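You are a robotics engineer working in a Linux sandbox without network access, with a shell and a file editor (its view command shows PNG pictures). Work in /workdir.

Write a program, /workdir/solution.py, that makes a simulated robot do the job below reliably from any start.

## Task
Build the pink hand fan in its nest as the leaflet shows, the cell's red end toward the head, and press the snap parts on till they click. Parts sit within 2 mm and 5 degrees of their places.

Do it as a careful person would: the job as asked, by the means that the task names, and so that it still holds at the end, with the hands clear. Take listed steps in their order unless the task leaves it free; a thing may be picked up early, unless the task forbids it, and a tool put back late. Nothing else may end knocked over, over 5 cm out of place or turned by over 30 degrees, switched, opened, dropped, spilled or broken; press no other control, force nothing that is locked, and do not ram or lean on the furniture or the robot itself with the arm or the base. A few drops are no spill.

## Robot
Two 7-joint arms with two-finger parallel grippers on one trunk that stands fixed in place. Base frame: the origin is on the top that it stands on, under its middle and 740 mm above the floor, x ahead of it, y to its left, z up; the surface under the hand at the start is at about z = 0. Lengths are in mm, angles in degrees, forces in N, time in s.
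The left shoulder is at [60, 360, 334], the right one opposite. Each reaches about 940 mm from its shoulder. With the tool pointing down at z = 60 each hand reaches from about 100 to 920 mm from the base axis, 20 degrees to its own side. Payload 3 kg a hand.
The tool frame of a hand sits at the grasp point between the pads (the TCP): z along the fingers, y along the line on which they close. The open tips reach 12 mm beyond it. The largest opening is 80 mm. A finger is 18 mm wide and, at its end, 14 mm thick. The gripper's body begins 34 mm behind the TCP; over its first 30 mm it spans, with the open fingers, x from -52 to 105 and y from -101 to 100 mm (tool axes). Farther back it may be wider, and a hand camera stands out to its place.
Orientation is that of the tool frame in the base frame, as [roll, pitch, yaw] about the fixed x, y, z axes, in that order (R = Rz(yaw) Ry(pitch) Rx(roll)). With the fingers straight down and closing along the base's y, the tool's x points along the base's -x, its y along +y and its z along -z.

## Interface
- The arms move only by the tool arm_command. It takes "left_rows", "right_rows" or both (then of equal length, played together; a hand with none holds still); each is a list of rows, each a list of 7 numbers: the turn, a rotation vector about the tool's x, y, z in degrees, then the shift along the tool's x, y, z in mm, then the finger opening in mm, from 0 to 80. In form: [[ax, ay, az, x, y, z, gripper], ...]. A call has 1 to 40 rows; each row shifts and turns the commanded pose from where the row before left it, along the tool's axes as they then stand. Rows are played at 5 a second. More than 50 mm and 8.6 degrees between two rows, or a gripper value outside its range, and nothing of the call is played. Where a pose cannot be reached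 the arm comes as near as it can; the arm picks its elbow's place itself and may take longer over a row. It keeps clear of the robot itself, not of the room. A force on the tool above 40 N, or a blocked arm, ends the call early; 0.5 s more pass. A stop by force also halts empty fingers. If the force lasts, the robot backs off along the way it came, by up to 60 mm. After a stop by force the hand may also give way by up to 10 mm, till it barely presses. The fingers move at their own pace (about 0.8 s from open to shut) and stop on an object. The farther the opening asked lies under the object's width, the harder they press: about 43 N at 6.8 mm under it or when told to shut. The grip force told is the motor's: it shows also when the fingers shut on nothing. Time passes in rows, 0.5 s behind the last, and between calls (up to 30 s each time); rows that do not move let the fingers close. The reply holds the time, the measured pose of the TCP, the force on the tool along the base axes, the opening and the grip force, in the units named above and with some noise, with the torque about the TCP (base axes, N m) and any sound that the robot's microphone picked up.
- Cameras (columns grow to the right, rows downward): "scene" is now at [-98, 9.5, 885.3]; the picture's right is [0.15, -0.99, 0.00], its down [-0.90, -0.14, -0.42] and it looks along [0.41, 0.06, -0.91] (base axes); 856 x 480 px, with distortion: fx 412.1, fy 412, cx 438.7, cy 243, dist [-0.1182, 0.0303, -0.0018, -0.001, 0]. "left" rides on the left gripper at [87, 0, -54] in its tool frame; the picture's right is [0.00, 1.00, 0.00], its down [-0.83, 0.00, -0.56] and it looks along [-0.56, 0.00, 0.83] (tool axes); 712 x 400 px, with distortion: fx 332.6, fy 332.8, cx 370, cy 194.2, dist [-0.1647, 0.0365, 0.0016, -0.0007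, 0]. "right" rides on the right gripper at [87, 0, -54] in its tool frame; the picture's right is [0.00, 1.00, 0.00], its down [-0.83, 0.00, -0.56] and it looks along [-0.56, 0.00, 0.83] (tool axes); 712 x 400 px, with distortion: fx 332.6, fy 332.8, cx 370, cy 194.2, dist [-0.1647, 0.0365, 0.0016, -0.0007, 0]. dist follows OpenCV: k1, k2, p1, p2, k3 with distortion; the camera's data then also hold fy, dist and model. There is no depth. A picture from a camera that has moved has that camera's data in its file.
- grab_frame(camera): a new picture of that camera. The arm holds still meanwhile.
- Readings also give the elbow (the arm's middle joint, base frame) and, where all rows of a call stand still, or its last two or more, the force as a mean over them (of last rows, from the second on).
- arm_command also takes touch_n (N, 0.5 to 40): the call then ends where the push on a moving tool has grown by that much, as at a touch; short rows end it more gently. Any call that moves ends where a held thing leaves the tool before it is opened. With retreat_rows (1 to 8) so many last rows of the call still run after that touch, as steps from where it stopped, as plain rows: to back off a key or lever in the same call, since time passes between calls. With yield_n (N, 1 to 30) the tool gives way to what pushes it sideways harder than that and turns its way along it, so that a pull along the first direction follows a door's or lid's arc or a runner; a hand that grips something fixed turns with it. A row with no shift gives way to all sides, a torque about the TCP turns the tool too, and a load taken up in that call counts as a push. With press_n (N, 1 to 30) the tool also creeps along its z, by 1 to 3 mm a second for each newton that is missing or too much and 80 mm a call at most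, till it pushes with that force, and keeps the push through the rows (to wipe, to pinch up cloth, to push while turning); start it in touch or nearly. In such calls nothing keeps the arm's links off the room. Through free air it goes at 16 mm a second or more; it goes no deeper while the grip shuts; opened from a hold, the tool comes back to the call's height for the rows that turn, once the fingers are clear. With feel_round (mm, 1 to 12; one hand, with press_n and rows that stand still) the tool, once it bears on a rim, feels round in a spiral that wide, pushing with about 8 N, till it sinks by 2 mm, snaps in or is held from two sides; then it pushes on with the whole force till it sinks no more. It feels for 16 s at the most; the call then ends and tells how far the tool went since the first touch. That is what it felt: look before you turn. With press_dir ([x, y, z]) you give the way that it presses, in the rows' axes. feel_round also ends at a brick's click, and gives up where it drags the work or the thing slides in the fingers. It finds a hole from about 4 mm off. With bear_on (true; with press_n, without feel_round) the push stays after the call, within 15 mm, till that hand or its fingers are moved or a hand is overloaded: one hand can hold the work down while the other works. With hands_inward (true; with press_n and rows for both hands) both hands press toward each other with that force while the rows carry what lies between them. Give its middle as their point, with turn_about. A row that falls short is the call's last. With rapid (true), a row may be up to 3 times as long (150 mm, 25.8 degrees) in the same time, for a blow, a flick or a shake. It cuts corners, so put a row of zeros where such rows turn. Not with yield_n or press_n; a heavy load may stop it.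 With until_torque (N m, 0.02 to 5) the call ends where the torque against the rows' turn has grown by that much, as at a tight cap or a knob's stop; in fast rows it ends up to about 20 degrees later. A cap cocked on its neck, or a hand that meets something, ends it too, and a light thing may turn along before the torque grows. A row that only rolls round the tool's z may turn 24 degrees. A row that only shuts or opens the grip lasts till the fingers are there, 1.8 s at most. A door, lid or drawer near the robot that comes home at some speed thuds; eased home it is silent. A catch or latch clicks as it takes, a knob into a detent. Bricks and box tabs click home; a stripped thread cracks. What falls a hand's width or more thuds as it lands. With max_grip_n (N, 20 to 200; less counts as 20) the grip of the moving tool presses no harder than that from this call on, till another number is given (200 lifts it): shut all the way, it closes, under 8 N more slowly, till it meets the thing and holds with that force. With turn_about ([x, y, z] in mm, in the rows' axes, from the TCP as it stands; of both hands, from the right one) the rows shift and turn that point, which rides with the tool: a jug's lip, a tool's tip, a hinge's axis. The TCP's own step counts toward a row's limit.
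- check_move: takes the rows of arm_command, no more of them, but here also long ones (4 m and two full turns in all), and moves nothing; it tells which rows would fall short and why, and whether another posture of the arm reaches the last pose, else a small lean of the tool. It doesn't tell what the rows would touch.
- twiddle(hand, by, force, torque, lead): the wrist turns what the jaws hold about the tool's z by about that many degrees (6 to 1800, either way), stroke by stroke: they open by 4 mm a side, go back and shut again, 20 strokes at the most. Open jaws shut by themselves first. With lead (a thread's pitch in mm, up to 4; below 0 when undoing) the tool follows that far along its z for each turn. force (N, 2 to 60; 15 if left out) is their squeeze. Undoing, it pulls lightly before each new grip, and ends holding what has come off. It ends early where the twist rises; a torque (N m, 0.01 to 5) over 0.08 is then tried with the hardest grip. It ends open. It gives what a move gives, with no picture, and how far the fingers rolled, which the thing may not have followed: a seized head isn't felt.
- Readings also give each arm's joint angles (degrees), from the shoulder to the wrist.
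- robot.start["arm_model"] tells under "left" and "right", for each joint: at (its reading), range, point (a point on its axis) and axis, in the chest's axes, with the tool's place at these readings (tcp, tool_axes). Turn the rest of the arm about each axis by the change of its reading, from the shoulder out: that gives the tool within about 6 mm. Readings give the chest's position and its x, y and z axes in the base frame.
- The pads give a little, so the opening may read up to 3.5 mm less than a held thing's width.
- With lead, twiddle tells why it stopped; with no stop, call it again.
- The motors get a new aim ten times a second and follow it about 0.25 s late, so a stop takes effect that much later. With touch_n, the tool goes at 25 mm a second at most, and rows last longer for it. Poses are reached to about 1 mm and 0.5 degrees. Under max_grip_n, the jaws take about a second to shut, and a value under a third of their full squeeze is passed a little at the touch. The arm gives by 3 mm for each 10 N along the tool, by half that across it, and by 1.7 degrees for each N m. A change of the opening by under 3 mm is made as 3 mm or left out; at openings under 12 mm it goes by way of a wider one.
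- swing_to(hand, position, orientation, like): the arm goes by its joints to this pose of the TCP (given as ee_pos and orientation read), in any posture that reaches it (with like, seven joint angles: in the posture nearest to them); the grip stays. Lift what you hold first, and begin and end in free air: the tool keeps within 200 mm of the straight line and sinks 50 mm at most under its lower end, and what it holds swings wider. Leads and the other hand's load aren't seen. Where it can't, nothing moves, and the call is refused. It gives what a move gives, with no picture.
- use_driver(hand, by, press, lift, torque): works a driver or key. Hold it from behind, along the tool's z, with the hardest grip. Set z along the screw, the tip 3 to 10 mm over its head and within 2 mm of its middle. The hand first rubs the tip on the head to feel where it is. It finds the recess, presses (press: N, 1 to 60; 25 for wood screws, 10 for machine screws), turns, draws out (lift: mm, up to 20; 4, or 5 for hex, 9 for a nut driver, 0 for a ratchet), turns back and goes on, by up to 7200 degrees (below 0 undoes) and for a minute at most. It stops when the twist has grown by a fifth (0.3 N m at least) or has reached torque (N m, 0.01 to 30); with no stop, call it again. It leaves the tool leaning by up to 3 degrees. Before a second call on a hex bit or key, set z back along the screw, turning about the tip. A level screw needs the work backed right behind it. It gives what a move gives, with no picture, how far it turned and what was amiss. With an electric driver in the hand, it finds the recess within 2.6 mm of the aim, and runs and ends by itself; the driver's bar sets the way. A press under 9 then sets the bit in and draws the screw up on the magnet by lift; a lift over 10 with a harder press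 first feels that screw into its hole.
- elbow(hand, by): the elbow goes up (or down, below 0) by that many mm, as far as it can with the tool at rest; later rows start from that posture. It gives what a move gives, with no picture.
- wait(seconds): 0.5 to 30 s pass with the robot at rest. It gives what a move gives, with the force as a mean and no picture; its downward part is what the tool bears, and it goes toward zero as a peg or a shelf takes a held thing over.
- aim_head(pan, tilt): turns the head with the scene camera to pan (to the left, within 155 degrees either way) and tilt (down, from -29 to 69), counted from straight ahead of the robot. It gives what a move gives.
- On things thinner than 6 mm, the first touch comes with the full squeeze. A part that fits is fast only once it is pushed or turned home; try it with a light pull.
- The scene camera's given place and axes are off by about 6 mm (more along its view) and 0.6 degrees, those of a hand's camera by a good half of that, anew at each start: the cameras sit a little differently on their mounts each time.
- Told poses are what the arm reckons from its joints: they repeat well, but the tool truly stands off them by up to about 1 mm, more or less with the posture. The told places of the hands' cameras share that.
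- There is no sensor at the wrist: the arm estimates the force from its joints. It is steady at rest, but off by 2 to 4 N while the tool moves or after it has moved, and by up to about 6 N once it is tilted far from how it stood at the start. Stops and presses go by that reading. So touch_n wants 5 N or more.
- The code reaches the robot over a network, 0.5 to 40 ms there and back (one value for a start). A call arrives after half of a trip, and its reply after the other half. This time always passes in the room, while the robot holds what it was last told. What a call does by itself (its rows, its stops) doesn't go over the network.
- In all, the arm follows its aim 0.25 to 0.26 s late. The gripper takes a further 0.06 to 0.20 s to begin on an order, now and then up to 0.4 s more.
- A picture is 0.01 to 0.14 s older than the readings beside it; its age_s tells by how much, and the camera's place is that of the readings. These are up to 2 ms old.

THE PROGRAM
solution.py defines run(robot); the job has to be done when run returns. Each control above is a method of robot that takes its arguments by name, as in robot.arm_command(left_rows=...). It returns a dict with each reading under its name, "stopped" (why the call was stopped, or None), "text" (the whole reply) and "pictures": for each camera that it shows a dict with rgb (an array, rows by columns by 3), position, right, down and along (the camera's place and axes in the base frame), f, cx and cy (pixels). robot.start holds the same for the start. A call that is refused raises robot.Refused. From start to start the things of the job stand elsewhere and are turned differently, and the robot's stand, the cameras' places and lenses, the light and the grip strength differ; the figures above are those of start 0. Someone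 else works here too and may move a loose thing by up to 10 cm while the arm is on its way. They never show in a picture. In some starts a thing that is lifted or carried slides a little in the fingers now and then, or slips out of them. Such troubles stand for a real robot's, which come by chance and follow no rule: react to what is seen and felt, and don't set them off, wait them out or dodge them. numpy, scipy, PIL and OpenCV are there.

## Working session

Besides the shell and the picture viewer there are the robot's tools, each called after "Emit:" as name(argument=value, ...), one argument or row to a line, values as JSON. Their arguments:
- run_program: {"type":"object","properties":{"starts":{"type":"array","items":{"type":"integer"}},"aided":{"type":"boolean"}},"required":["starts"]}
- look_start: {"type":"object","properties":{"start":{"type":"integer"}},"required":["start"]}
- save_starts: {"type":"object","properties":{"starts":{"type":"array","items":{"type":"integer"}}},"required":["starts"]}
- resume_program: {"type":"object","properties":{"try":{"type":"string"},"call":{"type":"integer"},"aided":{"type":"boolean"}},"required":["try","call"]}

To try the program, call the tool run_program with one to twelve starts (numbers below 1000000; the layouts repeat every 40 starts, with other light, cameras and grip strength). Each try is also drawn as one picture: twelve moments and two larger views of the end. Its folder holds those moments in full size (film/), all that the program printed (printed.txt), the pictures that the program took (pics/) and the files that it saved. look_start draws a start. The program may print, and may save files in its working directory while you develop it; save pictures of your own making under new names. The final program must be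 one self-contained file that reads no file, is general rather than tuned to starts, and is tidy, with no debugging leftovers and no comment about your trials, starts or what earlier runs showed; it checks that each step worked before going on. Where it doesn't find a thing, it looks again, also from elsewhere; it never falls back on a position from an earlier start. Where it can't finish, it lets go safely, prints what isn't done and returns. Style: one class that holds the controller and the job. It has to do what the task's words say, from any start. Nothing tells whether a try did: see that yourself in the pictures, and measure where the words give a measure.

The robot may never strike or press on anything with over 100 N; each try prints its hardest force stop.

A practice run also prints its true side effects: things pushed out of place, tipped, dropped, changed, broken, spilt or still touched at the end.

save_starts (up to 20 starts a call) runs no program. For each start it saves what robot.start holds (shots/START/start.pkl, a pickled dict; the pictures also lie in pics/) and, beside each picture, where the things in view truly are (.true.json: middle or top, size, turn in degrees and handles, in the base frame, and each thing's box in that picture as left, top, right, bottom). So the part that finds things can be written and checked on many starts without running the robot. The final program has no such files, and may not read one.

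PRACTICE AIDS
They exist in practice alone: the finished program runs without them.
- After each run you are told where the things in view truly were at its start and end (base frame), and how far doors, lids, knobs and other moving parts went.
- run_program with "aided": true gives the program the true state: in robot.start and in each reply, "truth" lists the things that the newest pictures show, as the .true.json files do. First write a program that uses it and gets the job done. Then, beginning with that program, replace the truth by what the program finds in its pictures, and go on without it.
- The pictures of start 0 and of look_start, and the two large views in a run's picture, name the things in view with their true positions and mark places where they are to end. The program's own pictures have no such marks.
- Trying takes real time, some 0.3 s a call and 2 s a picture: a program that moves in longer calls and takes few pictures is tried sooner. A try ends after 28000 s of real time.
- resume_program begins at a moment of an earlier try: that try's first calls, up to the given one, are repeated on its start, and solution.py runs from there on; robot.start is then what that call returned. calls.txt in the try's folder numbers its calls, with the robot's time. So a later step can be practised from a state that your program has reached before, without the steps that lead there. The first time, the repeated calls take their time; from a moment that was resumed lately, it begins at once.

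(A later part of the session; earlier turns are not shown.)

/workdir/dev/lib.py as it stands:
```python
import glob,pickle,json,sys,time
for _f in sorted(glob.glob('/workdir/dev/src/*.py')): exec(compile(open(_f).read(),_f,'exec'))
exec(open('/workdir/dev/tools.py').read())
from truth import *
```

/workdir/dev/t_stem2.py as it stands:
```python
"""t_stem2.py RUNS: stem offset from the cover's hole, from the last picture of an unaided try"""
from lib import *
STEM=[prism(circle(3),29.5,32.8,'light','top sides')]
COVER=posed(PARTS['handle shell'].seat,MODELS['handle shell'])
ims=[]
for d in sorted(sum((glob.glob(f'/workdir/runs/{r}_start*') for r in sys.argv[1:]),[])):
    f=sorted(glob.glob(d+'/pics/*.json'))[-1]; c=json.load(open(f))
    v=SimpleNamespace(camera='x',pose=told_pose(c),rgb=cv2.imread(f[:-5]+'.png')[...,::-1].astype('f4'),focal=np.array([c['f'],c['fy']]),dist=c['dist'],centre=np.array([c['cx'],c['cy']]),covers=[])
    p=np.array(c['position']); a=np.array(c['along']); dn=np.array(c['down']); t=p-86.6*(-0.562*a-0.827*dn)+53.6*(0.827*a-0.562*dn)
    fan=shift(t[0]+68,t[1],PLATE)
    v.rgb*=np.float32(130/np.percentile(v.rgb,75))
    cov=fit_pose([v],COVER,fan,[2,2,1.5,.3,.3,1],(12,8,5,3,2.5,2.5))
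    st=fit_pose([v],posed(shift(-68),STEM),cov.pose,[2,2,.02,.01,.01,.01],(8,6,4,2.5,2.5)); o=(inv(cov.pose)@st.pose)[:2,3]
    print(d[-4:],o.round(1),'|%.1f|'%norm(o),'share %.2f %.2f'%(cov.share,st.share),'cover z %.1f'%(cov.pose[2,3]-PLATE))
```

Emit:
run_program(
  starts=[2059,2060,2061,2062,2063,2064,2065,2066,2067,2068,2069,2070],
)

```text
start 2059: the program ran to its end; ended at 650 s after 493 calls; force stops 0; side effects: none; picture: runs/086_start2059/film.png
truly, at the start (base frame, mm): fan back shell middle [356.0, 191.0, 10.0], turned -90.0 degrees; small fan motor middle [196.0, 54.0, 13.0], turned 171.0 degrees; switch board middle [387.0, -139.0, 13.0], turned -71.0 degrees; motor clamp ring middle [244.0, -352.0, 5.0], turned 130.0 degrees; six-bladed rotor middle [433.0, -346.0, 7.0], turned 17.0 degrees; front guard middle [604.0, 365.0, 16.0], turned -96.0 degrees; guard badge middle [227.0, -164.0, 5.0], turned -111.0 degrees; rechargeable cell middle [262.0, -21.0, 19.0], turned -140.0 degrees; handle shell middle [420.0, 353.0, 9.0], turned 22.0 degrees; push button middle [466.0, -183.0, 5.0], turned 17.0 degrees; hand fan leaflet middle [598.0, -32.0, 133.0], turned -89.0 degrees; unfinished fan middle [381.0, -463.0, 34.0], turned -93.0 degrees
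truly, at the end (base frame, mm): fan back shell middle [353.0, 29.0, 20.0], turned -90.0 degrees; switch board middle [341.0, 29.0, 34.0], turned -91.0 degrees; motor clamp ring middle [413.0, 29.0, 24.0], turned -82.0 degrees; six-bladed rotor middle [413.0, 30.0, 37.0], turned 31.0 degrees; front guard middle [413.0, 29.0, 40.0], turned -97.0 degrees; guard badge middle [413.0, 29.0, 53.0], turned -71.0 degrees; handle shell middle [304.0, 29.0, 29.0], turned -90.0 degrees; push button middle [345.0, 29.0, 43.0], turned 8.0 degrees
The fingers have lost the cell.
The fingers have lost the cell.
The fan is built.

start 2060: the program ran to its end; ended at 710 s after 549 calls; force stops 0; side effects: none; picture: runs/086_start2060/film.png
truly, at the start (base frame, mm): fan back shell middle [319.0, 152.0, 10.0], turned -94.0 degrees; small fan motor middle [118.0, -174.0, 13.0], turned -112.0 degrees; switch board middle [345.0, -116.0, 10.0], turned 83.0 degrees; motor clamp ring middle [380.0, -180.0, 5.0], turned 97.0 degrees; six-bladed rotor middle [335.0, -390.0, 7.0], turned 110.0 degrees; front guard middle [380.0, 350.0, 16.0], turned -14.0 degrees; guard badge middle [519.0, -299.0, 5.0], turned 118.0 degrees; rechargeable cell middle [385.0, -249.0, 9.0], turned -27.0 degrees; handle shell middle [189.0, 291.0, 9.0], turned 180.0 degrees; push button middle [152.0, -297.0, 5.0], turned -110.0 degrees; hand fan leaflet middle [577.0, -20.0, 133.0], turned -90.0 degrees; unfinished fan middle [331.0, -513.0, 34.0], turned -93.0 degrees; cell rest middle [238.0, -185.0, 9.0], turned -90.0 degrees; unfinished fan middle [416.0, -597.0, 34.0], turned -87.0 degrees
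truly, at the end (base frame, mm): fan back shell middle [303.0, -20.0, 20.0], turned -90.0 degrees; switch board middle [291.0, -20.0, 34.0], turned -90.0 degrees; motor clamp ring middle [363.0, -20.0, 24.0], turned 116.0 degrees; six-bladed rotor middle [363.0, -20.0, 37.0], turned 150.0 degrees; front guard middle [363.0, -20.0, 40.0], turned -134.0 degrees; guard badge middle [363.0, -20.0, 53.0], turned 35.0 degrees; handle shell middle [255.0, -20.0, 29.0], turned -90.0 degrees; push button middle [295.0, -20.0, 43.0], turned -24.0 degrees
The fingers have lost the front guard.
The fingers have lost the front guard.
The fingers have lost the cell.
The fan is built.

start 2061: the program ran to its end; ended at 658 s after 494 calls; force stops 0; side effects: none; picture: runs/086_start2061/film.png
truly, at the start (base frame, mm): fan back shell middle [313.0, 530.0, 10.0], turned -92.0 degrees; small fan motor middle [340.0, 49.0, 13.0], turned 12.0 degrees; switch board middle [280.0, 407.0, 17.0], turned 138.0 degrees; motor clamp ring middle [63.0, 83.0, 5.0], turned 58.0 degrees; six-bladed rotor middle [566.0, 45.0, 7.0], turned 160.0 degrees; front guard middle [449.0, 702.0, 16.0], turned -92.0 degrees; guard badge middle [123.0, 170.0, 5.0], turned -30.0 degrees; rechargeable cell middle [137.0, 492.0, 9.0], turned 134.0 degrees; handle shell middle [177.0, 657.0, 9.0], turned 142.0 degrees; push button middle [133.0, 70.0, 5.0], turned -47.0 degrees; unfinished fan middle [381.0, -163.0, 34.0], turned -93.0 degrees; hand fan leaflet middle [618.0, 351.0, 133.0], turned -89.0 degrees; unfinished fan middle [466.0, -248.0, 34.0], turned -87.0 degrees; cell rest middle [288.0, 165.0, 9.0], turned -90.0 degrees; unfinished fan middle [291.0, -249.0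, 34.0], turned -85.0 degrees; unfinished fan middle [466.0, -328.0, 34.0], turned -92.0 degrees
truly, at the end (base frame, mm): fan back shell middle [353.0, 330.0, 20.0], turned -90.0 degrees; switch board middle [341.0, 331.0, 34.0], turned -89.0 degrees; motor clamp ring middle [413.0, 330.0, 24.0], turned 8.0 degrees; six-bladed rotor middle [413.0, 330.0, 37.0], turned -151.0 degrees; front guard middle [413.0, 330.0, 40.0], turned -131.0 degrees; guard badge middle [413.0, 330.0, 53.0], turned -109.0 degrees; handle shell middle [304.0, 330.0, 29.0], turned -90.0 degrees; push button middle [345.0, 331.0, 43.0], turned -127.0 degrees
The fan is built.

start 2062: the program ran to its end; ended at 490 s after 382 calls; force stops 0; side effects: none; picture: runs/086_start2062/film.png
truly, at the start (base frame, mm): fan back shell middle [379.0, 176.0, 10.0], turned -84.0 degrees; small fan motor middle [194.0, -5.0, 13.0], turned 111.0 degrees; switch board middle [341.0, -333.0, 10.0], turned 46.0 degrees; motor clamp ring middle [156.0, -156.0, 5.0], turned 75.0 degrees; six-bladed rotor middle [474.0, -228.0, 7.0], turned -79.0 degrees; front guard middle [241.0, 363.0, 16.0], turned -143.0 degrees; guard badge middle [298.0, -341.0, 5.0], turned 56.0 degrees; rechargeable cell middle [426.0, -112.0, 9.0], turned 109.0 degrees; handle shell middle [176.0, 179.0, 9.0], turned -7.0 degrees; push button middle [296.0, -64.0, 5.0], turned 166.0 degrees; hand fan leaflet middle [617.0, 68.0, 133.0], turned -89.0 degrees; unfinished fan middle [466.0, -547.0, 34.0], turned -87.0 degrees; unfinished fan middle [381.0, -463.0, 34.0], turned -93.0 degrees; unfinished fan middle [466.0, -628.0, 34.0], turned -92.0 degrees; unfinished fan middle [291.0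, -549.0, 34.0], turned -85.0 degrees; unfinished fan middle [291.0, -622.0, 34.0], turned -94.0 degrees
truly, at the end (base frame, mm): fan back shell middle [354.0, 30.0, 20.0], turned -90.0 degrees; switch board middle [342.0, 31.0, 34.0], turned -90.0 degrees; six-bladed rotor middle [414.0, 30.0, 37.0], turned -91.0 degrees; front guard middle [414.0, 30.0, 40.0], turned 78.0 degrees; guard badge middle [414.0, 30.0, 53.0], turned 76.0 degrees; rechargeable cell middle [288.0, 30.0, 24.0], turned -89.0 degrees; handle shell middle [305.0, 30.0, 29.0], turned -90.0 degrees; push button middle [346.0, 31.0, 43.0], turned 86.0 degrees
The fan is built.

start 2063: the program ran to its end; ended at 578 s after 459 calls; force stops 0; side effects: none; picture: runs/086_start2063/film.png
truly, at the start (base frame, mm): fan back shell middle [342.0, 254.0, 10.0], turned -79.0 degrees; small fan motor middle [414.0, -82.0, 13.0], turned -99.0 degrees; switch board middle [241.0, -218.0, 20.0], turned -56.0 degrees; motor clamp ring middle [445.0, -194.0, 5.0], turned -29.0 degrees; six-bladed rotor middle [583.0, -263.0, 7.0], turned 99.0 degrees; front guard middle [453.0, 451.0, 16.0], turned 21.0 degrees; guard badge middle [245.0, -203.0, 5.0], turned 89.0 degrees; rechargeable cell middle [166.0, -64.0, 9.0], turned 141.0 degrees; handle shell middle [259.0, 397.0, 9.0], turned 0.0 degrees; push button middle [141.0, -145.0, 5.0], turned -125.0 degrees; hand fan leaflet middle [595.0, 46.0, 133.0], turned -91.0 degrees; unfinished fan middle [381.0, -413.0, 34.0], turned -93.0 degrees; unfinished fan middle [466.0, -497.0, 34.0], turned -87.0 degrees; unfinished fan middle [466.0, -578.0, 34.0], turned -92.0 degrees
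truly, at the end (base frame, mm): fan back shell middle [353.0, 79.0, 20.0], turned -90.0 degrees; switch board middle [341.0, 80.0, 34.0], turned -90.0 degrees; motor clamp ring middle [413.0, 79.0, 24.0], turned -9.0 degrees; six-bladed rotor middle [414.0, 79.0, 37.0], turned 91.0 degrees; front guard middle [413.0, 79.0, 40.0], turned 1.0 degrees; guard badge middle [413.0, 79.0, 53.0], turned 129.0 degrees; handle shell middle [305.0, 79.0, 29.0], turned -90.0 degrees; push button middle [345.0, 80.0, 43.0], turned -45.0 degrees
The fan is built.

start 2064: the program ran to its end; ended at 542 s after 428 calls; force stops 0; side effects: none; picture: runs/086_start2064/film.png
truly, at the start (base frame, mm): fan back shell middle [299.0, 273.0, 10.0], turned -83.0 degrees; small fan motor middle [166.0, -115.0, 13.0], turned 106.0 degrees; switch board middle [308.0, -251.0, 10.0], turned 131.0 degrees; motor clamp ring middle [115.0, 44.0, 5.0], turned -153.0 degrees; six-bladed rotor middle [422.0, -45.0, 7.0], turned 117.0 degrees; front guard middle [491.0, 475.0, 16.0], turned -93.0 degrees; guard badge middle [217.0, -257.0, 5.0], turned -108.0 degrees; rechargeable cell middle [199.0, 80.0, 9.0], turned -178.0 degrees; handle shell middle [300.0, 497.0, 9.0], turned 139.0 degrees; push button middle [426.0, -222.0, 5.0], turned 144.0 degrees; hand fan leaflet middle [623.0, 116.0, 133.0], turned -90.0 degrees; cell rest middle [288.0, -35.0, 9.0], turned -90.0 degrees; unfinished fan middle [381.0, -363.0, 34.0], turned -93.0 degrees
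truly, at the end (base frame, mm): fan back shell middle [353.0, 130.0, 20.0], turned -90.0 degrees; switch board middle [341.0, 130.0, 34.0], turned -90.0 degrees; motor clamp ring middle [413.0, 130.0, 24.0], turned 133.0 degrees; six-bladed rotor middle [413.0, 130.0, 37.0], turned 148.0 degrees; front guard middle [413.0, 130.0, 40.0], turned -114.0 degrees; guard badge middle [413.0, 130.0, 53.0], turned -8.0 degrees; handle shell middle [304.0, 130.0, 29.0], turned -90.0 degrees; push button middle [345.0, 130.0, 43.0], turned 123.0 degrees
The fan is built.

start 2065: the program ran to its end; ended at 526 s after 419 calls; force stops 0; side effects: none; picture: runs/086_start2065/film.png
truly, at the start (base frame, mm): fan back shell middle [358.0, 191.0, 10.0], turned -86.0 degrees; small fan motor middle [130.0, -263.0, 13.0], turned -141.0 degrees; switch board middle [208.0, 170.0, 10.0], turned -58.0 degrees; motor clamp ring middle [563.0, -244.0, 5.0], turned 42.0 degrees; six-bladed rotor middle [146.0, -56.0, 7.0], turned -12.0 degrees; front guard middle [522.0, 414.0, 16.0], turned -87.0 degrees; guard badge middle [307.0, -348.0, 5.0], turned 127.0 degrees; rechargeable cell middle [327.0, -66.0, 9.0], turned 109.0 degrees; handle shell middle [287.0, 329.0, 9.0], turned -87.0 degrees; push button middle [404.0, -271.0, 5.0], turned -164.0 degrees; hand fan leaflet middle [600.0, 45.0, 133.0], turned -93.0 degrees; cell rest middle [288.0, -135.0, 9.0], turned -90.0 degrees
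truly, at the end (base frame, mm): fan back shell middle [353.0, 30.0, 20.0], turned -90.0 degrees; switch board middle [341.0, 30.0, 34.0], turned -90.0 degrees; six-bladed rotor middle [413.0, 30.0, 37.0], turned 146.0 degrees; front guard middle [413.0, 30.0, 40.0], turned -127.0 degrees; guard badge middle [413.0, 30.0, 53.0], turned 146.0 degrees; rechargeable cell middle [287.0, 30.0, 25.0], turned -90.0 degrees; handle shell middle [305.0, 30.0, 29.0], turned -89.0 degrees; push button middle [345.0, 30.0, 43.0], turned -123.0 degrees
The fan is built.

start 2066: the program ran to its end; ended at 523 s after 447 calls; force stops 0; side effects: none; picture: runs/086_start2066/film.png
truly, at the start (base frame, mm): fan back shell middle [368.0, 74.0, 10.0], turned -88.0 degrees; small fan motor middle [380.0, -231.0, 13.0], turned 59.0 degrees; switch board middle [468.0, -272.0, 10.0], turned 148.0 degrees; motor clamp ring middle [568.0, -427.0, 5.0], turned 113.0 degrees; six-bladed rotor middle [468.0, -375.0, 7.0], turned -160.0 degrees; front guard middle [492.0, 293.0, 16.0], turned 173.0 degrees; guard badge middle [307.0, -420.0, 5.0], turned 56.0 degrees; rechargeable cell middle [198.0, -106.0, 14.0], turned -93.0 degrees; handle shell middle [198.0, 221.0, 9.0], turned -95.0 degrees; push button middle [196.0, -147.0, 5.0], turned -30.0 degrees; hand fan leaflet middle [617.0, -2.0, 133.0], turned -88.0 degrees; unfinished fan middle [381.0, -563.0, 34.0], turned -93.0 degrees; unfinished fan middle [466.0, -648.0, 34.0], turned -87.0 degrees; unfinished fan middle [291.0, -649.0, 34.0], turned -85.0 degrees; unfinished fan middle [466.0, -728.0, 34.0], turned -92.0 degrees; unfinished fan middle [291.0, -722.0, 34.0], turned -94.0 degrees
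truly, at the end (base frame, mm): fan back shell middle [354.0, -69.0, 20.0], turned -90.0 degrees; switch board middle [342.0, -69.0, 34.0], turned -90.0 degrees; motor clamp ring middle [414.0, -69.0, 24.0], turned 153.0 degrees; six-bladed rotor middle [413.0, -69.0, 37.0], turned -91.0 degrees; front guard middle [414.0, -69.0, 40.0], turned 173.0 degrees; guard badge middle [414.0, -69.0, 53.0], turned -145.0 degrees; handle shell middle [305.0, -70.0, 29.0], turned -90.0 degrees; push button middle [346.0, -69.0, 43.0], turned 90.0 degrees
The fingers have lost the cell.
The fingers have lost the cell.
The fan is built.

start 2067: the program ran to its end; ended at 666 s after 479 calls; force stops 0; side effects: none; picture: runs/086_start2067/film.png
truly, at the start (base frame, mm): fan back shell middle [336.0, 606.0, 10.0], turned 82.0 degrees; small fan motor middle [170.0, 468.0, 13.0], turned -98.0 degrees; switch board middle [262.0, 237.0, 14.0], turned 73.0 degrees; motor clamp ring middle [355.0, 16.0, 5.0], turned -71.0 degrees; six-bladed rotor middle [556.0, 118.0, 7.0], turned -12.0 degrees; front guard middle [508.0, 817.0, 16.0], turned 53.0 degrees; guard badge middle [166.0, 140.0, 5.0], turned 108.0 degrees; rechargeable cell middle [339.0, 379.0, 19.0], turned -176.0 degrees; handle shell middle [156.0, 691.0, 9.0], turned -168.0 degrees; push button middle [347.0, 247.0, 5.0], turned -170.0 degrees; unfinished fan middle [381.0, -63.0, 34.0], turned -93.0 degrees; unfinished fan middle [466.0, -147.0, 34.0], turned -87.0 degrees; unfinished fan middle [466.0, -228.0, 34.0], turned -92.0 degrees; hand fan leaflet middle [627.0, 430.0, 133.0], turned -90.0 degrees; unfinished fan middle [291.0, -149.0, 34.0], turned -85.0 degrees
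truly, at the end (base frame, mm): fan back shell middle [353.0, 430.0, 20.0], turned -90.0 degrees; switch board middle [341.0, 430.0, 34.0], turned -90.0 degrees; motor clamp ring middle [413.0, 430.0, 24.0], turned 9.0 degrees; six-bladed rotor middle [413.0, 431.0, 37.0], turned 33.0 degrees; front guard middle [413.0, 430.0, 40.0], turned 13.0 degrees; guard badge middle [413.0, 430.0, 53.0], turned 68.0 degrees; handle shell middle [304.0, 430.0, 29.0], turned -90.0 degrees; push button middle [345.0, 430.0, 43.0], turned -150.0 degrees
The fan is built.

start 2068: the program ran to its end; ended at 609 s after 474 calls; force stops 0; side effects: none; picture: runs/086_start2068/film.png
truly, at the start (base frame, mm): fan back shell middle [359.0, 306.0, 10.0], turned -175.0 degrees; small fan motor middle [389.0, -145.0, 13.0], turned -129.0 degrees; switch board middle [388.0, 30.0, 20.0], turned -29.0 degrees; motor clamp ring middle [131.0, 18.0, 5.0], turned 164.0 degrees; six-bladed rotor middle [301.0, -313.0, 7.0], turned -87.0 degrees; front guard middle [493.0, 377.0, 16.0], turned 74.0 degrees; guard badge middle [394.0, -82.0, 5.0], turned -180.0 degrees; rechargeable cell middle [109.0, -257.0, 9.0], turned -90.0 degrees; handle shell middle [152.0, 233.0, 9.0], turned 26.0 degrees; push button middle [460.0, -148.0, 5.0], turned -3.0 degrees; hand fan leaflet middle [627.0, 30.0, 133.0], turned -90.0 degrees; unfinished fan middle [381.0, -463.0, 34.0], turned -93.0 degrees; unfinished fan middle [466.0, -547.0, 34.0], turned -87.0 degrees
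truly, at the end (base frame, mm): fan back shell middle [354.0, 30.0, 20.0], turned -90.0 degrees; six-bladed rotor middle [413.0, 30.0, 37.0], turned -31.0 degrees; front guard middle [414.0, 30.0, 40.0], turned 54.0 degrees; guard badge middle [414.0, 30.0, 53.0], turned -100.0 degrees; rechargeable cell middle [288.0, 30.0, 24.0], turned -91.0 degrees; handle shell middle [305.0, 30.0, 29.0], turned -90.0 degrees; push button middle [346.0, 30.0, 43.0], turned 17.0 degrees
The fan is built.

start 2069: the program ran to its end; ended at 532 s after 431 calls; force stops 0; side effects: none; picture: runs/086_start2069/film.png
truly, at the start (base frame, mm): fan back shell middle [229.0, 160.0, 10.0], turned -94.0 degrees; small fan motor middle [397.0, 159.0, 13.0], turned 178.0 degrees; switch board middle [336.0, 3.0, 20.0], turned 32.0 degrees; motor clamp ring middle [398.0, -193.0, 5.0], turned -58.0 degrees; six-bladed rotor middle [341.0, -349.0, 7.0], turned 11.0 degrees; front guard middle [485.0, 328.0, 16.0], turned 160.0 degrees; guard badge middle [158.0, -221.0, 5.0], turned -22.0 degrees; rechargeable cell middle [435.0, -7.0, 19.0], turned -24.0 degrees; handle shell middle [302.0, 306.0, 9.0], turned -19.0 degrees; push button middle [212.0, -284.0, 5.0], turned 18.0 degrees; hand fan leaflet middle [627.0, 30.0, 133.0], turned -90.0 degrees; unfinished fan middle [381.0, -463.0, 34.0], turned -93.0 degrees; cell rest middle [288.0, -135.0, 9.0], turned -90.0 degrees; unfinished fan middle [466.0, -548.0, 34.0], turned -87.0 degrees; unfinished fan middle [291.0, -549.0, 34.0], turned -85.0 degrees; unfinished fan middle [466.0, -628.0, 34.0], turned -92.0 degrees
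truly, at the end (base frame, mm): fan back shell middle [354.0, 30.0, 20.0], turned -90.0 degrees; switch board middle [342.0, 29.0, 34.0], turned -91.0 degrees; motor clamp ring middle [414.0, 30.0, 24.0], turned -38.0 degrees; six-bladed rotor middle [413.0, 29.0, 37.0], turned 33.0 degrees; front guard middle [414.0, 30.0, 40.0], turned 160.0 degrees; guard badge middle [414.0, 30.0, 53.0], turned 53.0 degrees; handle shell middle [305.0, 30.0, 29.0], turned -90.0 degrees; push button middle [346.0, 29.0, 43.0], turned 138.0 degrees
The fan is built.

start 2070: the program ran to its end; ended at 638 s after 473 calls; force stops 1, the hardest at 40 N; side effects: none; picture: runs/086_start2070/film.png
truly, at the start (base frame, mm): fan back shell middle [313.0, 295.0, 10.0], turned -90.0 degrees; switch board middle [267.0, -243.0, 10.0], turned -28.0 degrees; motor clamp ring middle [367.0, -191.0, 5.0], turned 55.0 degrees; six-bladed rotor middle [219.0, -269.0, 7.0], turned -67.0 degrees; front guard middle [320.0, 547.0, 16.0], turned 104.0 degrees; guard badge middle [154.0, 39.0, 5.0], turned -160.0 degrees; rechargeable cell middle [453.0, 3.0, 9.0], turned 148.0 degrees; handle shell middle [290.0, 402.0, 9.0], turned -75.0 degrees; push button middle [431.0, -67.0, 5.0], turned -94.0 degrees; hand fan leaflet middle [617.0, 89.0, 133.0], turned -88.0 degrees; unfinished fan middle [381.0, -363.0, 34.0], turned -93.0 degrees; cell rest middle [288.0, -35.0, 9.0], turned -90.0 degrees; unfinished fan middle [466.0, -447.0, 34.0], turned -87.0 degrees
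truly, at the end (base frame, mm): fan back shell middle [353.0, 130.0, 20.0], turned -90.0 degrees; switch board middle [342.0, 130.0, 34.0], turned -90.0 degrees; six-bladed rotor middle [413.0, 130.0, 37.0], turned -31.0 degrees; front guard middle [413.0, 130.0, 40.0], turned 24.0 degrees; guard badge middle [413.0, 130.0, 53.0], turned 40.0 degrees; rechargeable cell middle [287.0, 130.0, 25.0], turned -90.0 degrees; handle shell middle [305.0, 130.0, 29.0], turned -90.0 degrees; push button middle [346.0, 130.0, 43.0], turned -74.0 degrees
The fan is built.
```

```bash
cd /workdir; cmp solution.py keep/solution_final_086.py && echo same; python dev/verify.py 086; cd dev; python t_stem2.py 086 | cut -c1-70
```

```text
same
(1188, 1265, 3)
2059 [-0.1  0.3] |0.3| share 0.91 0.70 cover z -5.1
2060 [ 0.  -0.1] |0.1| share 0.91 0.90 cover z 3.3
2061 [-0.1  0.1] |0.1| share 0.91 0.90 cover z -0.2
2062 [-0.3  0.2] |0.4| share 0.91 0.90 cover z 0.4
2063 [-0.4 -0.2] |0.5| share 0.91 0.80 cover z 6.8
2064 [0.2 0. ] |0.2| share 0.92 0.80 cover z 2.5
2065 [-0.3 -0.3] |0.4| share 0.91 0.80 cover z -3.3
2066 [0.1 0.1] |0.2| share 0.91 0.90 cover z -1.3
2067 [ 0.1 -0.2] |0.2| share 0.91 0.90 cover z 3.9
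2068 [-0.4 -0.2] |0.4| share 0.91 0.90 cover z 1.5
2069 [ 0.  -0.4] |0.4| share 0.89 0.80 cover z -3.4
2070 [0.1 0.1] |0.1| share 0.91 0.90 cover z 4.0
```

View /tmp/verify_086.png

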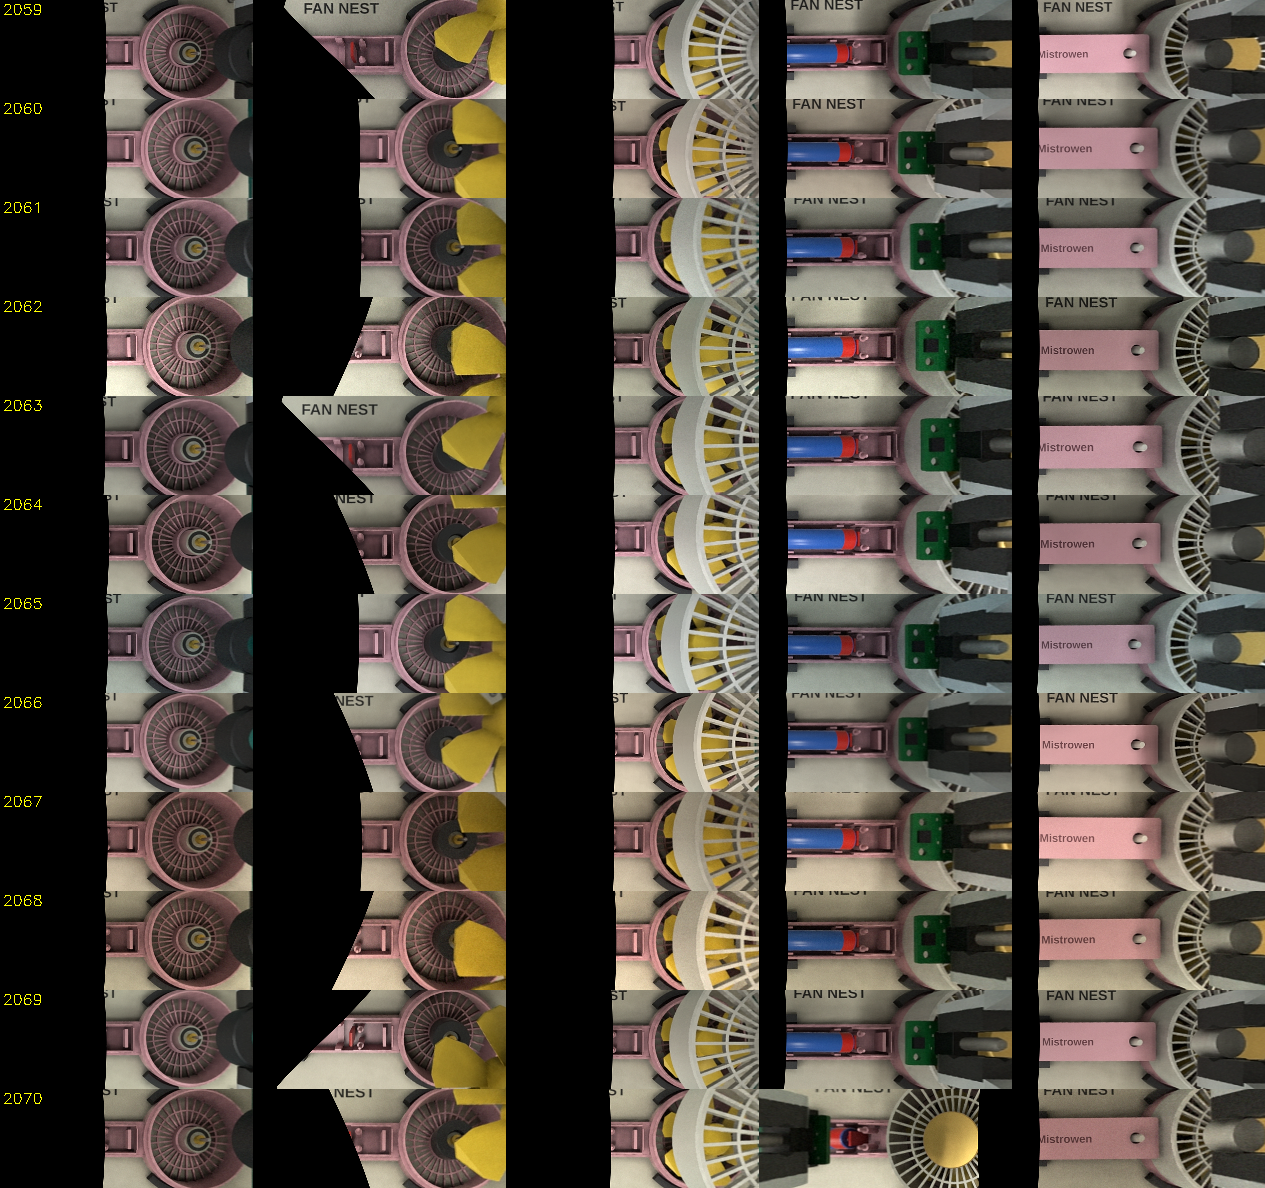

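Emit:
run_program(
  starts=[2071,2072,2073,2074,2075,2076,2077,2078,2079,2080,2081,2082],
)

```text
start 2071: the program ran to its end; ended at 482 s after 401 calls; force stops 0; side effects: none; picture: runs/087_start2071/film.png
truly, at the start (base frame, mm): fan back shell middle [235.0, 191.0, 10.0], turned 78.0 degrees; small fan motor middle [394.0, -91.0, 13.0], turned 146.0 degrees; switch board middle [378.0, -273.0, 10.0], turned 130.0 degrees; motor clamp ring middle [98.0, -179.0, 5.0], turned 162.0 degrees; six-bladed rotor middle [439.0, -297.0, 7.0], turned -18.0 degrees; front guard middle [609.0, 357.0, 16.0], turned -163.0 degrees; guard badge middle [231.0, -308.0, 5.0], turned 144.0 degrees; rechargeable cell middle [294.0, -278.0, 9.0], turned -177.0 degrees; handle shell middle [327.0, 316.0, 9.0], turned 83.0 degrees; push button middle [161.0, -169.0, 5.0], turned 5.0 degrees; hand fan leaflet middle [627.0, 30.0, 133.0], turned -90.0 degrees; unfinished fan middle [381.0, -463.0, 34.0], turned -93.0 degrees; unfinished fan middle [466.0, -547.0, 34.0], turned -87.0 degrees; unfinished fan middle [291.0, -549.0, 34.0], turned -85.0 degrees; unfinished fan middle [466.0, -628.0, 34.0], turned -92.0 degrees; unfinished fan middle [291.0, -622.0, 34.0], turned -94.0 degrees
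truly, at the end (base frame, mm): fan back shell middle [354.0, 30.0, 20.0], turned -90.0 degrees; switch board middle [342.0, 29.0, 34.0], turned -90.0 degrees; motor clamp ring middle [414.0, 29.0, 24.0], turned -103.0 degrees; six-bladed rotor middle [413.0, 29.0, 37.0], turned -30.0 degrees; front guard middle [414.0, 29.0, 40.0], turned -144.0 degrees; guard badge middle [414.0, 29.0, 53.0], turned -96.0 degrees; handle shell middle [305.0, 30.0, 29.0], turned -90.0 degrees; push button middle [346.0, 29.0, 43.0], turned 85.0 degrees
The fan is built.

start 2072: the program ran to its end; ended at 641 s after 502 calls; force stops 1, the hardest at 40 N; side effects: none; picture: runs/087_start2072/film.png
truly, at the start (base frame, mm): fan back shell middle [364.0, 175.0, 10.0], turned -174.0 degrees; small fan motor middle [259.0, 164.0, 13.0], turned -64.0 degrees; switch board middle [323.0, -295.0, 10.0], turned 0.0 degrees; motor clamp ring middle [12.0, -80.0, 5.0], turned -75.0 degrees; six-bladed rotor middle [381.0, -409.0, 7.0], turned 151.0 degrees; front guard middle [372.0, 383.0, 16.0], turned 127.0 degrees; guard badge middle [397.0, -130.0, 5.0], turned -131.0 degrees; rechargeable cell middle [266.0, -370.0, 9.0], turned -106.0 degrees; handle shell middle [232.0, 328.0, 9.0], turned -154.0 degrees; push button middle [245.0, -297.0, 5.0], turned 176.0 degrees; hand fan leaflet middle [550.0, 39.0, 133.0], turned -91.0 degrees; unfinished fan middle [331.0, -513.0, 34.0], turned -93.0 degrees; unfinished fan middle [416.0, -597.0, 34.0], turned -87.0 degrees; cell rest middle [238.0, -185.0, 9.0], turned -90.0 degrees
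truly, at the end (base frame, mm): fan back shell middle [303.0, -20.0, 20.0], turned -90.0 degrees; switch board middle [291.0, -20.0, 34.0], turned -89.0 degrees; motor clamp ring middle [363.0, -20.0, 24.0], turned 169.0 degrees; six-bladed rotor middle [363.0, -21.0, 37.0], turned 145.0 degrees; front guard middle [363.0, -20.0, 40.0], turned 127.0 degrees; guard badge middle [363.0, -20.0, 53.0], turned -151.0 degrees; handle shell middle [254.0, -20.0, 29.0], turned -90.0 degrees; push button middle [295.0, -20.0, 43.0], turned -164.0 degrees
The fan is built.

start 2073: the program ran to its end; ended at 478 s after 402 calls; force stops 0; side effects: none; picture: runs/087_start2073/film.png
truly, at the start (base frame, mm): fan back shell middle [122.0, 91.0, 10.0], turned -2.0 degrees; small fan motor middle [278.0, 46.0, 13.0], turned -86.0 degrees; switch board middle [322.0, -434.0, 10.0], turned -174.0 degrees; motor clamp ring middle [396.0, -232.0, 5.0], turned 19.0 degrees; six-bladed rotor middle [528.0, -384.0, 7.0], turned -106.0 degrees; front guard middle [404.0, 88.0, 16.0], turned -87.0 degrees; guard badge middle [477.0, -231.0, 5.0], turned -108.0 degrees; rechargeable cell middle [210.0, -264.0, 14.0], turned -5.0 degrees; handle shell middle [309.0, 168.0, 9.0], turned -9.0 degrees; push button middle [378.0, -311.0, 5.0], turned -58.0 degrees; hand fan leaflet middle [627.0, -70.0, 133.0], turned -90.0 degrees; unfinished fan middle [381.0, -563.0, 34.0], turned -93.0 degrees; unfinished fan middle [466.0, -647.0, 34.0], turned -87.0 degrees; unfinished fan middle [291.0, -649.0, 34.0], turned -85.0 degrees; unfinished fan middle [466.0, -728.0, 34.0], turned -92.0 degrees; unfinished fan middle [291.0, -722.0, 34.0], turned -94.0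 degrees
truly, at the end (base frame, mm): fan back shell middle [354.0, -70.0, 20.0], turned -90.0 degrees; six-bladed rotor middle [414.0, -70.0, 37.0], turned -31.0 degrees; front guard middle [414.0, -70.0, 40.0], turned -126.0 degrees; guard badge middle [414.0, -70.0, 53.0], turned -88.0 degrees; rechargeable cell middle [288.0, -70.0, 24.0], turned -90.0 degrees; handle shell middle [305.0, -70.0, 29.0], turned -90.0 degrees; push button middle [346.0, -69.0, 43.0], turned -18.0 degrees
The fan is built.

start 2074: the program ran to its end; ended at 476 s after 405 calls; force stops 1, the hardest at 44 N; side effects: none; picture: runs/087_start2074/film.png
truly, at the start (base frame, mm): fan back shell middle [349.0, 191.0, 10.0], turned -88.0 degrees; small fan motor middle [486.0, -73.0, 13.0], turned -18.0 degrees; switch board middle [254.0, -203.0, 10.0], turned -115.0 degrees; motor clamp ring middle [193.0, -208.0, 5.0], turned -95.0 degrees; six-bladed rotor middle [236.0, -307.0, 7.0], turned 156.0 degrees; front guard middle [478.0, 345.0, 16.0], turned -69.0 degrees; guard badge middle [163.0, -2.0, 5.0], turned -107.0 degrees; rechargeable cell middle [436.0, 85.0, 19.0], turned 171.0 degrees; handle shell middle [242.0, 359.0, 9.0], turned 60.0 degrees; push button middle [414.0, -367.0, 5.0], turned 18.0 degrees; hand fan leaflet middle [627.0, 30.0, 133.0], turned -90.0 degrees; cell rest middle [288.0, -135.0, 9.0], turned -90.0 degrees; unfinished fan middle [381.0, -463.0, 34.0], turned -93.0 degrees; unfinished fan middle [466.0, -548.0, 34.0], turned -87.0 degrees
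truly, at the end (base frame, mm): fan back shell middle [354.0, 30.0, 20.0], turned -90.0 degrees; switch board middle [342.0, 30.0, 34.0], turned -89.0 degrees; motor clamp ring middle [414.0, 29.0, 24.0], turned -95.0 degrees; six-bladed rotor middle [414.0, 30.0, 37.0], turned -86.0 degrees; front guard middle [414.0, 29.0, 40.0], turned -106.0 degrees; guard badge middle [414.0, 29.0, 53.0], turned -67.0 degrees; handle shell middle [305.0, 30.0, 29.0], turned -90.0 degrees; push button middle [346.0, 30.0, 43.0], turned 78.0 degrees
The fan is built.

start 2075: the program ran to its end; ended at 552 s after 464 calls; force stops 0; side effects: none; picture: runs/087_start2075/film.png
truly, at the start (base frame, mm): fan back shell middle [350.0, 201.0, 10.0], turned -99.0 degrees; small fan motor middle [353.0, -401.0, 13.0], turned -113.0 degrees; switch board middle [201.0, -73.0, 10.0], turned 159.0 degrees; motor clamp ring middle [168.0, -136.0, 5.0], turned -37.0 degrees; six-bladed rotor middle [439.0, -252.0, 7.0], turned -67.0 degrees; front guard middle [328.0, 412.0, 16.0], turned -16.0 degrees; guard badge middle [349.0, -337.0, 5.0], turned 83.0 degrees; rechargeable cell middle [404.0, -209.0, 9.0], turned 169.0 degrees; handle shell middle [144.0, 154.0, 9.0], turned -144.0 degrees; push button middle [183.0, 30.0, 5.0], turned -44.0 degrees; hand fan leaflet middle [593.0, 39.0, 133.0], turned -89.0 degrees; unfinished fan middle [381.0, -463.0, 34.0], turned -93.0 degrees; unfinished fan middle [466.0, -547.0, 34.0], turned -87.0 degrees; unfinished fan middle [466.0, -628.0, 34.0], turned -92.0 degrees; cell rest middle [303.0, -136.0, 9.0], turned -91.0 degrees
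truly, at the end (base frame, mm): fan back shell middle [353.0, 30.0, 20.0], turned -90.0 degrees; switch board middle [342.0, 30.0, 34.0], turned -90.0 degrees; six-bladed rotor middle [413.0, 30.0, 37.0], turned -33.0 degrees; front guard middle [413.0, 29.0, 40.0], turned 42.0 degrees; guard badge middle [413.0, 29.0, 53.0], turned 103.0 degrees; rechargeable cell middle [287.0, 30.0, 24.0], turned -89.0 degrees; handle shell middle [305.0, 30.0, 29.0], turned -90.0 degrees; push button middle [346.0, 30.0, 43.0], turned 111.0 degrees
The fingers have lost the back shell.
The fingers have lost the cell.
The fan is built.

start 2076: the program ran to its end; ended at 546 s after 428 calls; force stops 0; side effects: none; picture: runs/087_start2076/film.png
truly, at the start (base frame, mm): fan back shell middle [358.0, 110.0, 10.0], turned -86.0 degrees; small fan motor middle [215.0, -374.0, 13.0], turned -65.0 degrees; switch board middle [199.0, 17.0, 10.0], turned -47.0 degrees; motor clamp ring middle [199.0, -253.0, 5.0], turned -32.0 degrees; six-bladed rotor middle [345.0, -397.0, 7.0], turned 35.0 degrees; front guard middle [457.0, 242.0, 16.0], turned 92.0 degrees; guard badge middle [157.0, -85.0, 5.0], turned 171.0 degrees; rechargeable cell middle [108.0, -136.0, 9.0], turned -176.0 degrees; handle shell middle [314.0, 274.0, 9.0], turned -144.0 degrees; push button middle [403.0, -191.0, 5.0], turned -97.0 degrees; hand fan leaflet middle [615.0, -77.0, 133.0], turned -90.0 degrees; unfinished fan middle [381.0, -513.0, 34.0], turned -93.0 degrees; unfinished fan middle [466.0, -597.0, 34.0], turned -87.0 degrees; cell rest middle [288.0, -185.0, 9.0], turned -90.0 degrees; unfinished fan middle [291.0, -599.0, 34.0], turned -85.0 degrees;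 unfinished fan middle [466.0, -678.0, 34.0], turned -92.0 degrees
truly, at the end (base frame, mm): fan back shell middle [353.0, -21.0, 20.0], turned -90.0 degrees; six-bladed rotor middle [414.0, -21.0, 37.0], turned -90.0 degrees; front guard middle [413.0, -21.0, 40.0], turned 112.0 degrees; guard badge middle [413.0, -21.0, 53.0], turned 171.0 degrees; rechargeable cell middle [287.0, -21.0, 25.0], turned -90.0 degrees; handle shell middle [305.0, -20.0, 29.0], turned -90.0 degrees; push button middle [345.0, -21.0, 43.0], turned 103.0 degrees
The fan is built.

start 2077: the program ran to its end; ended at 596 s after 478 calls; force stops 0; side effects: none; picture: runs/087_start2077/film.png
truly, at the start (base frame, mm): fan back shell middle [379.0, 201.0, 10.0], turned -98.0 degrees; small fan motor middle [382.0, -161.0, 13.0], turned -162.0 degrees; switch board middle [382.0, -359.0, 10.0], turned -110.0 degrees; motor clamp ring middle [174.0, -332.0, 5.0], turned 118.0 degrees; six-bladed rotor middle [558.0, -292.0, 7.0], turned -104.0 degrees; front guard middle [503.0, 417.0, 16.0], turned 38.0 degrees; guard badge middle [463.0, -190.0, 5.0], turned 81.0 degrees; rechargeable cell middle [358.0, -249.0, 9.0], turned -9.0 degrees; handle shell middle [206.0, 297.0, 9.0], turned -177.0 degrees; push button middle [436.0, -102.0, 5.0], turned -142.0 degrees; unfinished fan middle [381.0, -463.0, 34.0], turned -93.0 degrees; unfinished fan middle [466.0, -547.0, 34.0], turned -87.0 degrees; hand fan leaflet middle [620.0, 24.0, 133.0], turned -90.0 degrees; unfinished fan middle [466.0, -628.0, 34.0], turned -92.0 degrees; unfinished fan middle [291.0, -549.0, 34.0], turned -85.0 degrees; unfinished fan middle [291.0, -622.0, 34.0], turned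 -94.0 degrees
truly, at the end (base frame, mm): fan back shell middle [354.0, 30.0, 20.0], turned -90.0 degrees; six-bladed rotor middle [414.0, 31.0, 37.0], turned -149.0 degrees; front guard middle [414.0, 30.0, 40.0], turned 38.0 degrees; guard badge middle [414.0, 30.0, 53.0], turned 102.0 degrees; rechargeable cell middle [288.0, 30.0, 24.0], turned -90.0 degrees; handle shell middle [305.0, 30.0, 29.0], turned -90.0 degrees; push button middle [346.0, 30.0, 43.0], turned -102.0 degrees
The fan is built.

start 2078: the program ran to its end; ended at 484 s after 407 calls; force stops 0; side effects: none; picture: runs/087_start2078/film.png
truly, at the start (base frame, mm): fan back shell middle [355.0, 163.0, 10.0], turned 103.0 degrees; small fan motor middle [203.0, -199.0, 13.0], turned 156.0 degrees; switch board middle [264.0, -143.0, 10.0], turned -100.0 degrees; motor clamp ring middle [260.0, -328.0, 5.0], turned -120.0 degrees; six-bladed rotor middle [368.0, -355.0, 7.0], turned 131.0 degrees; front guard middle [486.0, 397.0, 16.0], turned 175.0 degrees; guard badge middle [177.0, 103.0, 5.0], turned -90.0 degrees; rechargeable cell middle [411.0, -108.0, 9.0], turned 64.0 degrees; handle shell middle [281.0, 334.0, 9.0], turned 7.0 degrees; push button middle [476.0, -184.0, 5.0], turned 92.0 degrees; hand fan leaflet middle [620.0, 22.0, 133.0], turned -90.0 degrees; cell rest middle [339.0, -145.0, 9.0], turned -74.0 degrees
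truly, at the end (base frame, mm): fan back shell middle [353.0, 30.0, 20.0], turned -90.0 degrees; switch board middle [341.0, 30.0, 34.0], turned -90.0 degrees; six-bladed rotor middle [413.0, 31.0, 37.0], turned 150.0 degrees; front guard middle [413.0, 30.0, 40.0], turned 175.0 degrees; guard badge middle [413.0, 30.0, 53.0], turned -169.0 degrees; rechargeable cell middle [287.0, 30.0, 25.0], turned 87.0 degrees; handle shell middle [305.0, 30.0, 29.0], turned -90.0 degrees; push button middle [345.0, 30.0, 43.0], turned 92.0 degrees
The fan is built.

start 2079: the program ran to its end; ended at 704 s after 563 calls; force stops 0; side effects: none; picture: runs/087_start2079/film.png
truly, at the start (base frame, mm): fan back shell middle [345.0, 166.0, 10.0], turned 61.0 degrees; small fan motor middle [104.0, -165.0, 13.0], turned 103.0 degrees; switch board middle [223.0, -266.0, 10.0], turned 60.0 degrees; motor clamp ring middle [440.0, -322.0, 5.0], turned -118.0 degrees; six-bladed rotor middle [321.0, -325.0, 7.0], turned -176.0 degrees; front guard middle [298.0, 348.0, 16.0], turned -36.0 degrees; guard badge middle [13.0, -206.0, 5.0], turned 162.0 degrees; rechargeable cell middle [345.0, -208.0, 9.0], turned 133.0 degrees; handle shell middle [59.0, 130.0, 9.0], turned 61.0 degrees; push button middle [139.0, 15.0, 5.0], turned 139.0 degrees; hand fan leaflet middle [577.0, -20.0, 133.0], turned -90.0 degrees; unfinished fan middle [416.0, -597.0, 34.0], turned -87.0 degrees; unfinished fan middle [331.0, -513.0, 34.0], turned -93.0 degrees; unfinished fan middle [416.0, -678.0, 34.0], turned -92.0 degrees; unfinished fan middle [241.0, -599.0, 34.0], turned -85.0 degrees; unfinished fan middle [241.0, -672.0, 34.0], turned -94.0 degrees
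truly, at the end (base frame, mm): fan back shell middle [304.0, -20.0, 20.0], turned -90.0 degrees; switch board middle [292.0, -20.0, 34.0], turned -90.0 degrees; six-bladed rotor middle [363.0, -21.0, 37.0], turned -150.0 degrees; front guard middle [364.0, -20.0, 40.0], turned -136.0 degrees; guard badge middle [364.0, -20.0, 53.0], turned -134.0 degrees; rechargeable cell middle [238.0, -20.0, 24.0], turned 90.0 degrees; handle shell middle [255.0, -20.0, 29.0], turned -90.0 degrees; push button middle [296.0, -20.0, 43.0], turned 139.0 degrees
The fan is built.

start 2080: the program ran to its end; ended at 532 s after 428 calls; force stops 0; side effects: none; picture: runs/087_start2080/film.png
truly, at the start (base frame, mm): fan back shell middle [221.0, 248.0, 10.0], turned -90.0 degrees; small fan motor middle [367.0, -139.0, 13.0], turned 31.0 degrees; switch board middle [151.0, 32.0, 10.0], turned -8.0 degrees; motor clamp ring middle [340.0, -82.0, 5.0], turned 143.0 degrees; six-bladed rotor middle [338.0, -265.0, 7.0], turned 21.0 degrees; front guard middle [406.0, 361.0, 16.0], turned -105.0 degrees; guard badge middle [140.0, -240.0, 5.0], turned 80.0 degrees; rechargeable cell middle [262.0, -23.0, 9.0], turned 106.0 degrees; handle shell middle [277.0, 399.0, 9.0], turned -19.0 degrees; push button middle [208.0, -196.0, 5.0], turned -66.0 degrees; hand fan leaflet middle [560.0, 47.0, 133.0], turned -89.0 degrees; cell rest middle [238.0, -85.0, 9.0], turned -90.0 degrees
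truly, at the end (base frame, mm): fan back shell middle [304.0, 79.0, 20.0], turned -90.0 degrees; switch board middle [292.0, 79.0, 34.0], turned -90.0 degrees; motor clamp ring middle [364.0, 79.0, 24.0], turned 162.0 degrees; six-bladed rotor middle [363.0, 80.0, 37.0], turned 91.0 degrees; front guard middle [364.0, 79.0, 40.0], turned -145.0 degrees; guard badge middle [364.0, 79.0, 53.0], turned -166.0 degrees; handle shell middle [255.0, 79.0, 29.0], turned -90.0 degrees; push button middle [296.0, 79.0, 43.0], turned -66.0 degrees
The fan is built.

start 2081: the program ran to its end; ended at 649 s after 492 calls; force stops 0; side effects: none; picture: runs/087_start2081/film.png
truly, at the start (base frame, mm): fan back shell middle [292.0, 597.0, 10.0], turned 92.0 degrees; small fan motor middle [201.0, 20.0, 13.0], turned 104.0 degrees; motor clamp ring middle [413.0, 218.0, 5.0], turned 90.0 degrees; six-bladed rotor middle [386.0, 119.0, 7.0], turned -103.0 degrees; front guard middle [422.0, 842.0, 16.0], turned -20.0 degrees; guard badge middle [58.0, 188.0, 5.0], turned -56.0 degrees; rechargeable cell middle [436.0, 282.0, 9.0], turned 45.0 degrees; push button middle [160.0, 157.0, 5.0], turned -120.0 degrees; hand fan leaflet middle [594.0, 402.0, 133.0], turned -89.0 degrees; unfinished fan middle [381.0, -63.0, 34.0], turned -93.0 degrees; unfinished fan middle [466.0, -148.0, 34.0], turned -87.0 degrees; unfinished fan middle [466.0, -228.0, 34.0], turned -92.0 degrees; cell rest middle [288.0, 265.0, 9.0], turned -90.0 degrees
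truly, at the end (base frame, mm): fan back shell middle [353.0, 430.0, 20.0], turned -90.0 degrees; switch board middle [342.0, 430.0, 34.0], turned -90.0 degrees; motor clamp ring middle [413.0, 430.0, 24.0], turned 130.0 degrees; six-bladed rotor middle [413.0, 429.0, 37.0], turned -33.0 degrees; front guard middle [413.0, 430.0, 40.0], turned -81.0 degrees; guard badge middle [413.0, 430.0, 53.0], turned 169.0 degrees; handle shell middle [305.0, 430.0, 29.0], turned -90.0 degrees; push button middle [346.0, 430.0, 43.0], turned -39.0 degrees
The fan is built.

start 2082: the program ran to its end; ended at 491 s after 406 calls; force stops 1, the hardest at 40 N; side effects: none; picture: runs/087_start2082/film.png
truly, at the start (base frame, mm): fan back shell middle [349.0, 194.0, 10.0], turned 86.0 degrees; small fan motor middle [406.0, -166.0, 13.0], turned -104.0 degrees; switch board middle [423.0, -291.0, 10.0], turned 19.0 degrees; motor clamp ring middle [465.0, -138.0, 5.0], turned 31.0 degrees; six-bladed rotor middle [242.0, -289.0, 7.0], turned -57.0 degrees; front guard middle [234.0, 328.0, 16.0], turned 68.0 degrees; guard badge middle [174.0, -123.0, 5.0], turned 18.0 degrees; rechargeable cell middle [331.0, -30.0, 19.0], turned 167.0 degrees; handle shell middle [554.0, 366.0, 9.0], turned -55.0 degrees; push button middle [475.0, -237.0, 5.0], turned 84.0 degrees; hand fan leaflet middle [619.0, 21.0, 133.0], turned -91.0 degrees; cell rest middle [288.0, -135.0, 9.0], turned -90.0 degrees; unfinished fan middle [381.0, -463.0, 34.0], turned -93.0 degrees; unfinished fan middle [466.0, -548.0, 34.0], turned -87.0 degrees
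truly, at the end (base frame, mm): fan back shell middle [354.0, 29.0, 20.0], turned -90.0 degrees; switch board middle [342.0, 29.0, 34.0], turned -90.0 degrees; motor clamp ring middle [414.0, 29.0, 24.0], turned 51.0 degrees; six-bladed rotor middle [414.0, 29.0, 37.0], turned 29.0 degrees; front guard middle [414.0, 29.0, 40.0], turned -72.0 degrees; guard badge middle [414.0, 29.0, 53.0], turned 98.0 degrees; handle shell middle [305.0, 30.0, 29.0], turned -90.0 degrees; push button middle [346.0, 29.0, 43.0], turned 64.0 degrees
The fan is built.
```

```bash
cd /workdir; cmp solution.py keep/solution_final_086.py && echo same; python dev/verify.py 087; cd dev; python t_stem2.py 087 | cut -c1-45; cd ..; grep -c "lost" runs/08[67]_start*/printed.txt | grep -v ":0"; grep -l askew runs/08[67]_start*/printed.txt
```

```text
same
(1188, 1265, 3)
2071 [-0.3 -0.4] |0.5| share 0.92 0.90 cover 
2072 [-0.4 -0.5] |0.7| share 0.91 0.80 cover 
2073 [-0.5 -0. ] |0.5| share 0.91 0.90 cover 
2074 [-0.5 -0. ] |0.5| share 0.89 0.80 cover 
2075 [-0.5 -0.1] |0.6| share 0.90 0.90 cover 
2076 [0.1 0.1] |0.1| share 0.91 0.80 cover z 
2077 [-0.4  0.4] |0.6| share 0.90 0.90 cover 
2078 [-0.1 -0.3] |0.3| share 0.91 0.90 cover 
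2079 [-0.5 -0.6] |0.8| share 0.91 0.80 cover 
2080 [ 0.1 -0.1] |0.2| share 0.89 0.90 cover 
2081 [ 0.3 -0.2] |0.3| share 0.89 0.90 cover 
2082 [-0.1 -0. ] |0.1| share 0.90 0.80 cover 
runs/086_start2059/printed.txt:2
runs/086_start2060/printed.txt:3
runs/086_start2066/printed.txt:2
runs/087_start2075/printed.txt:2
```

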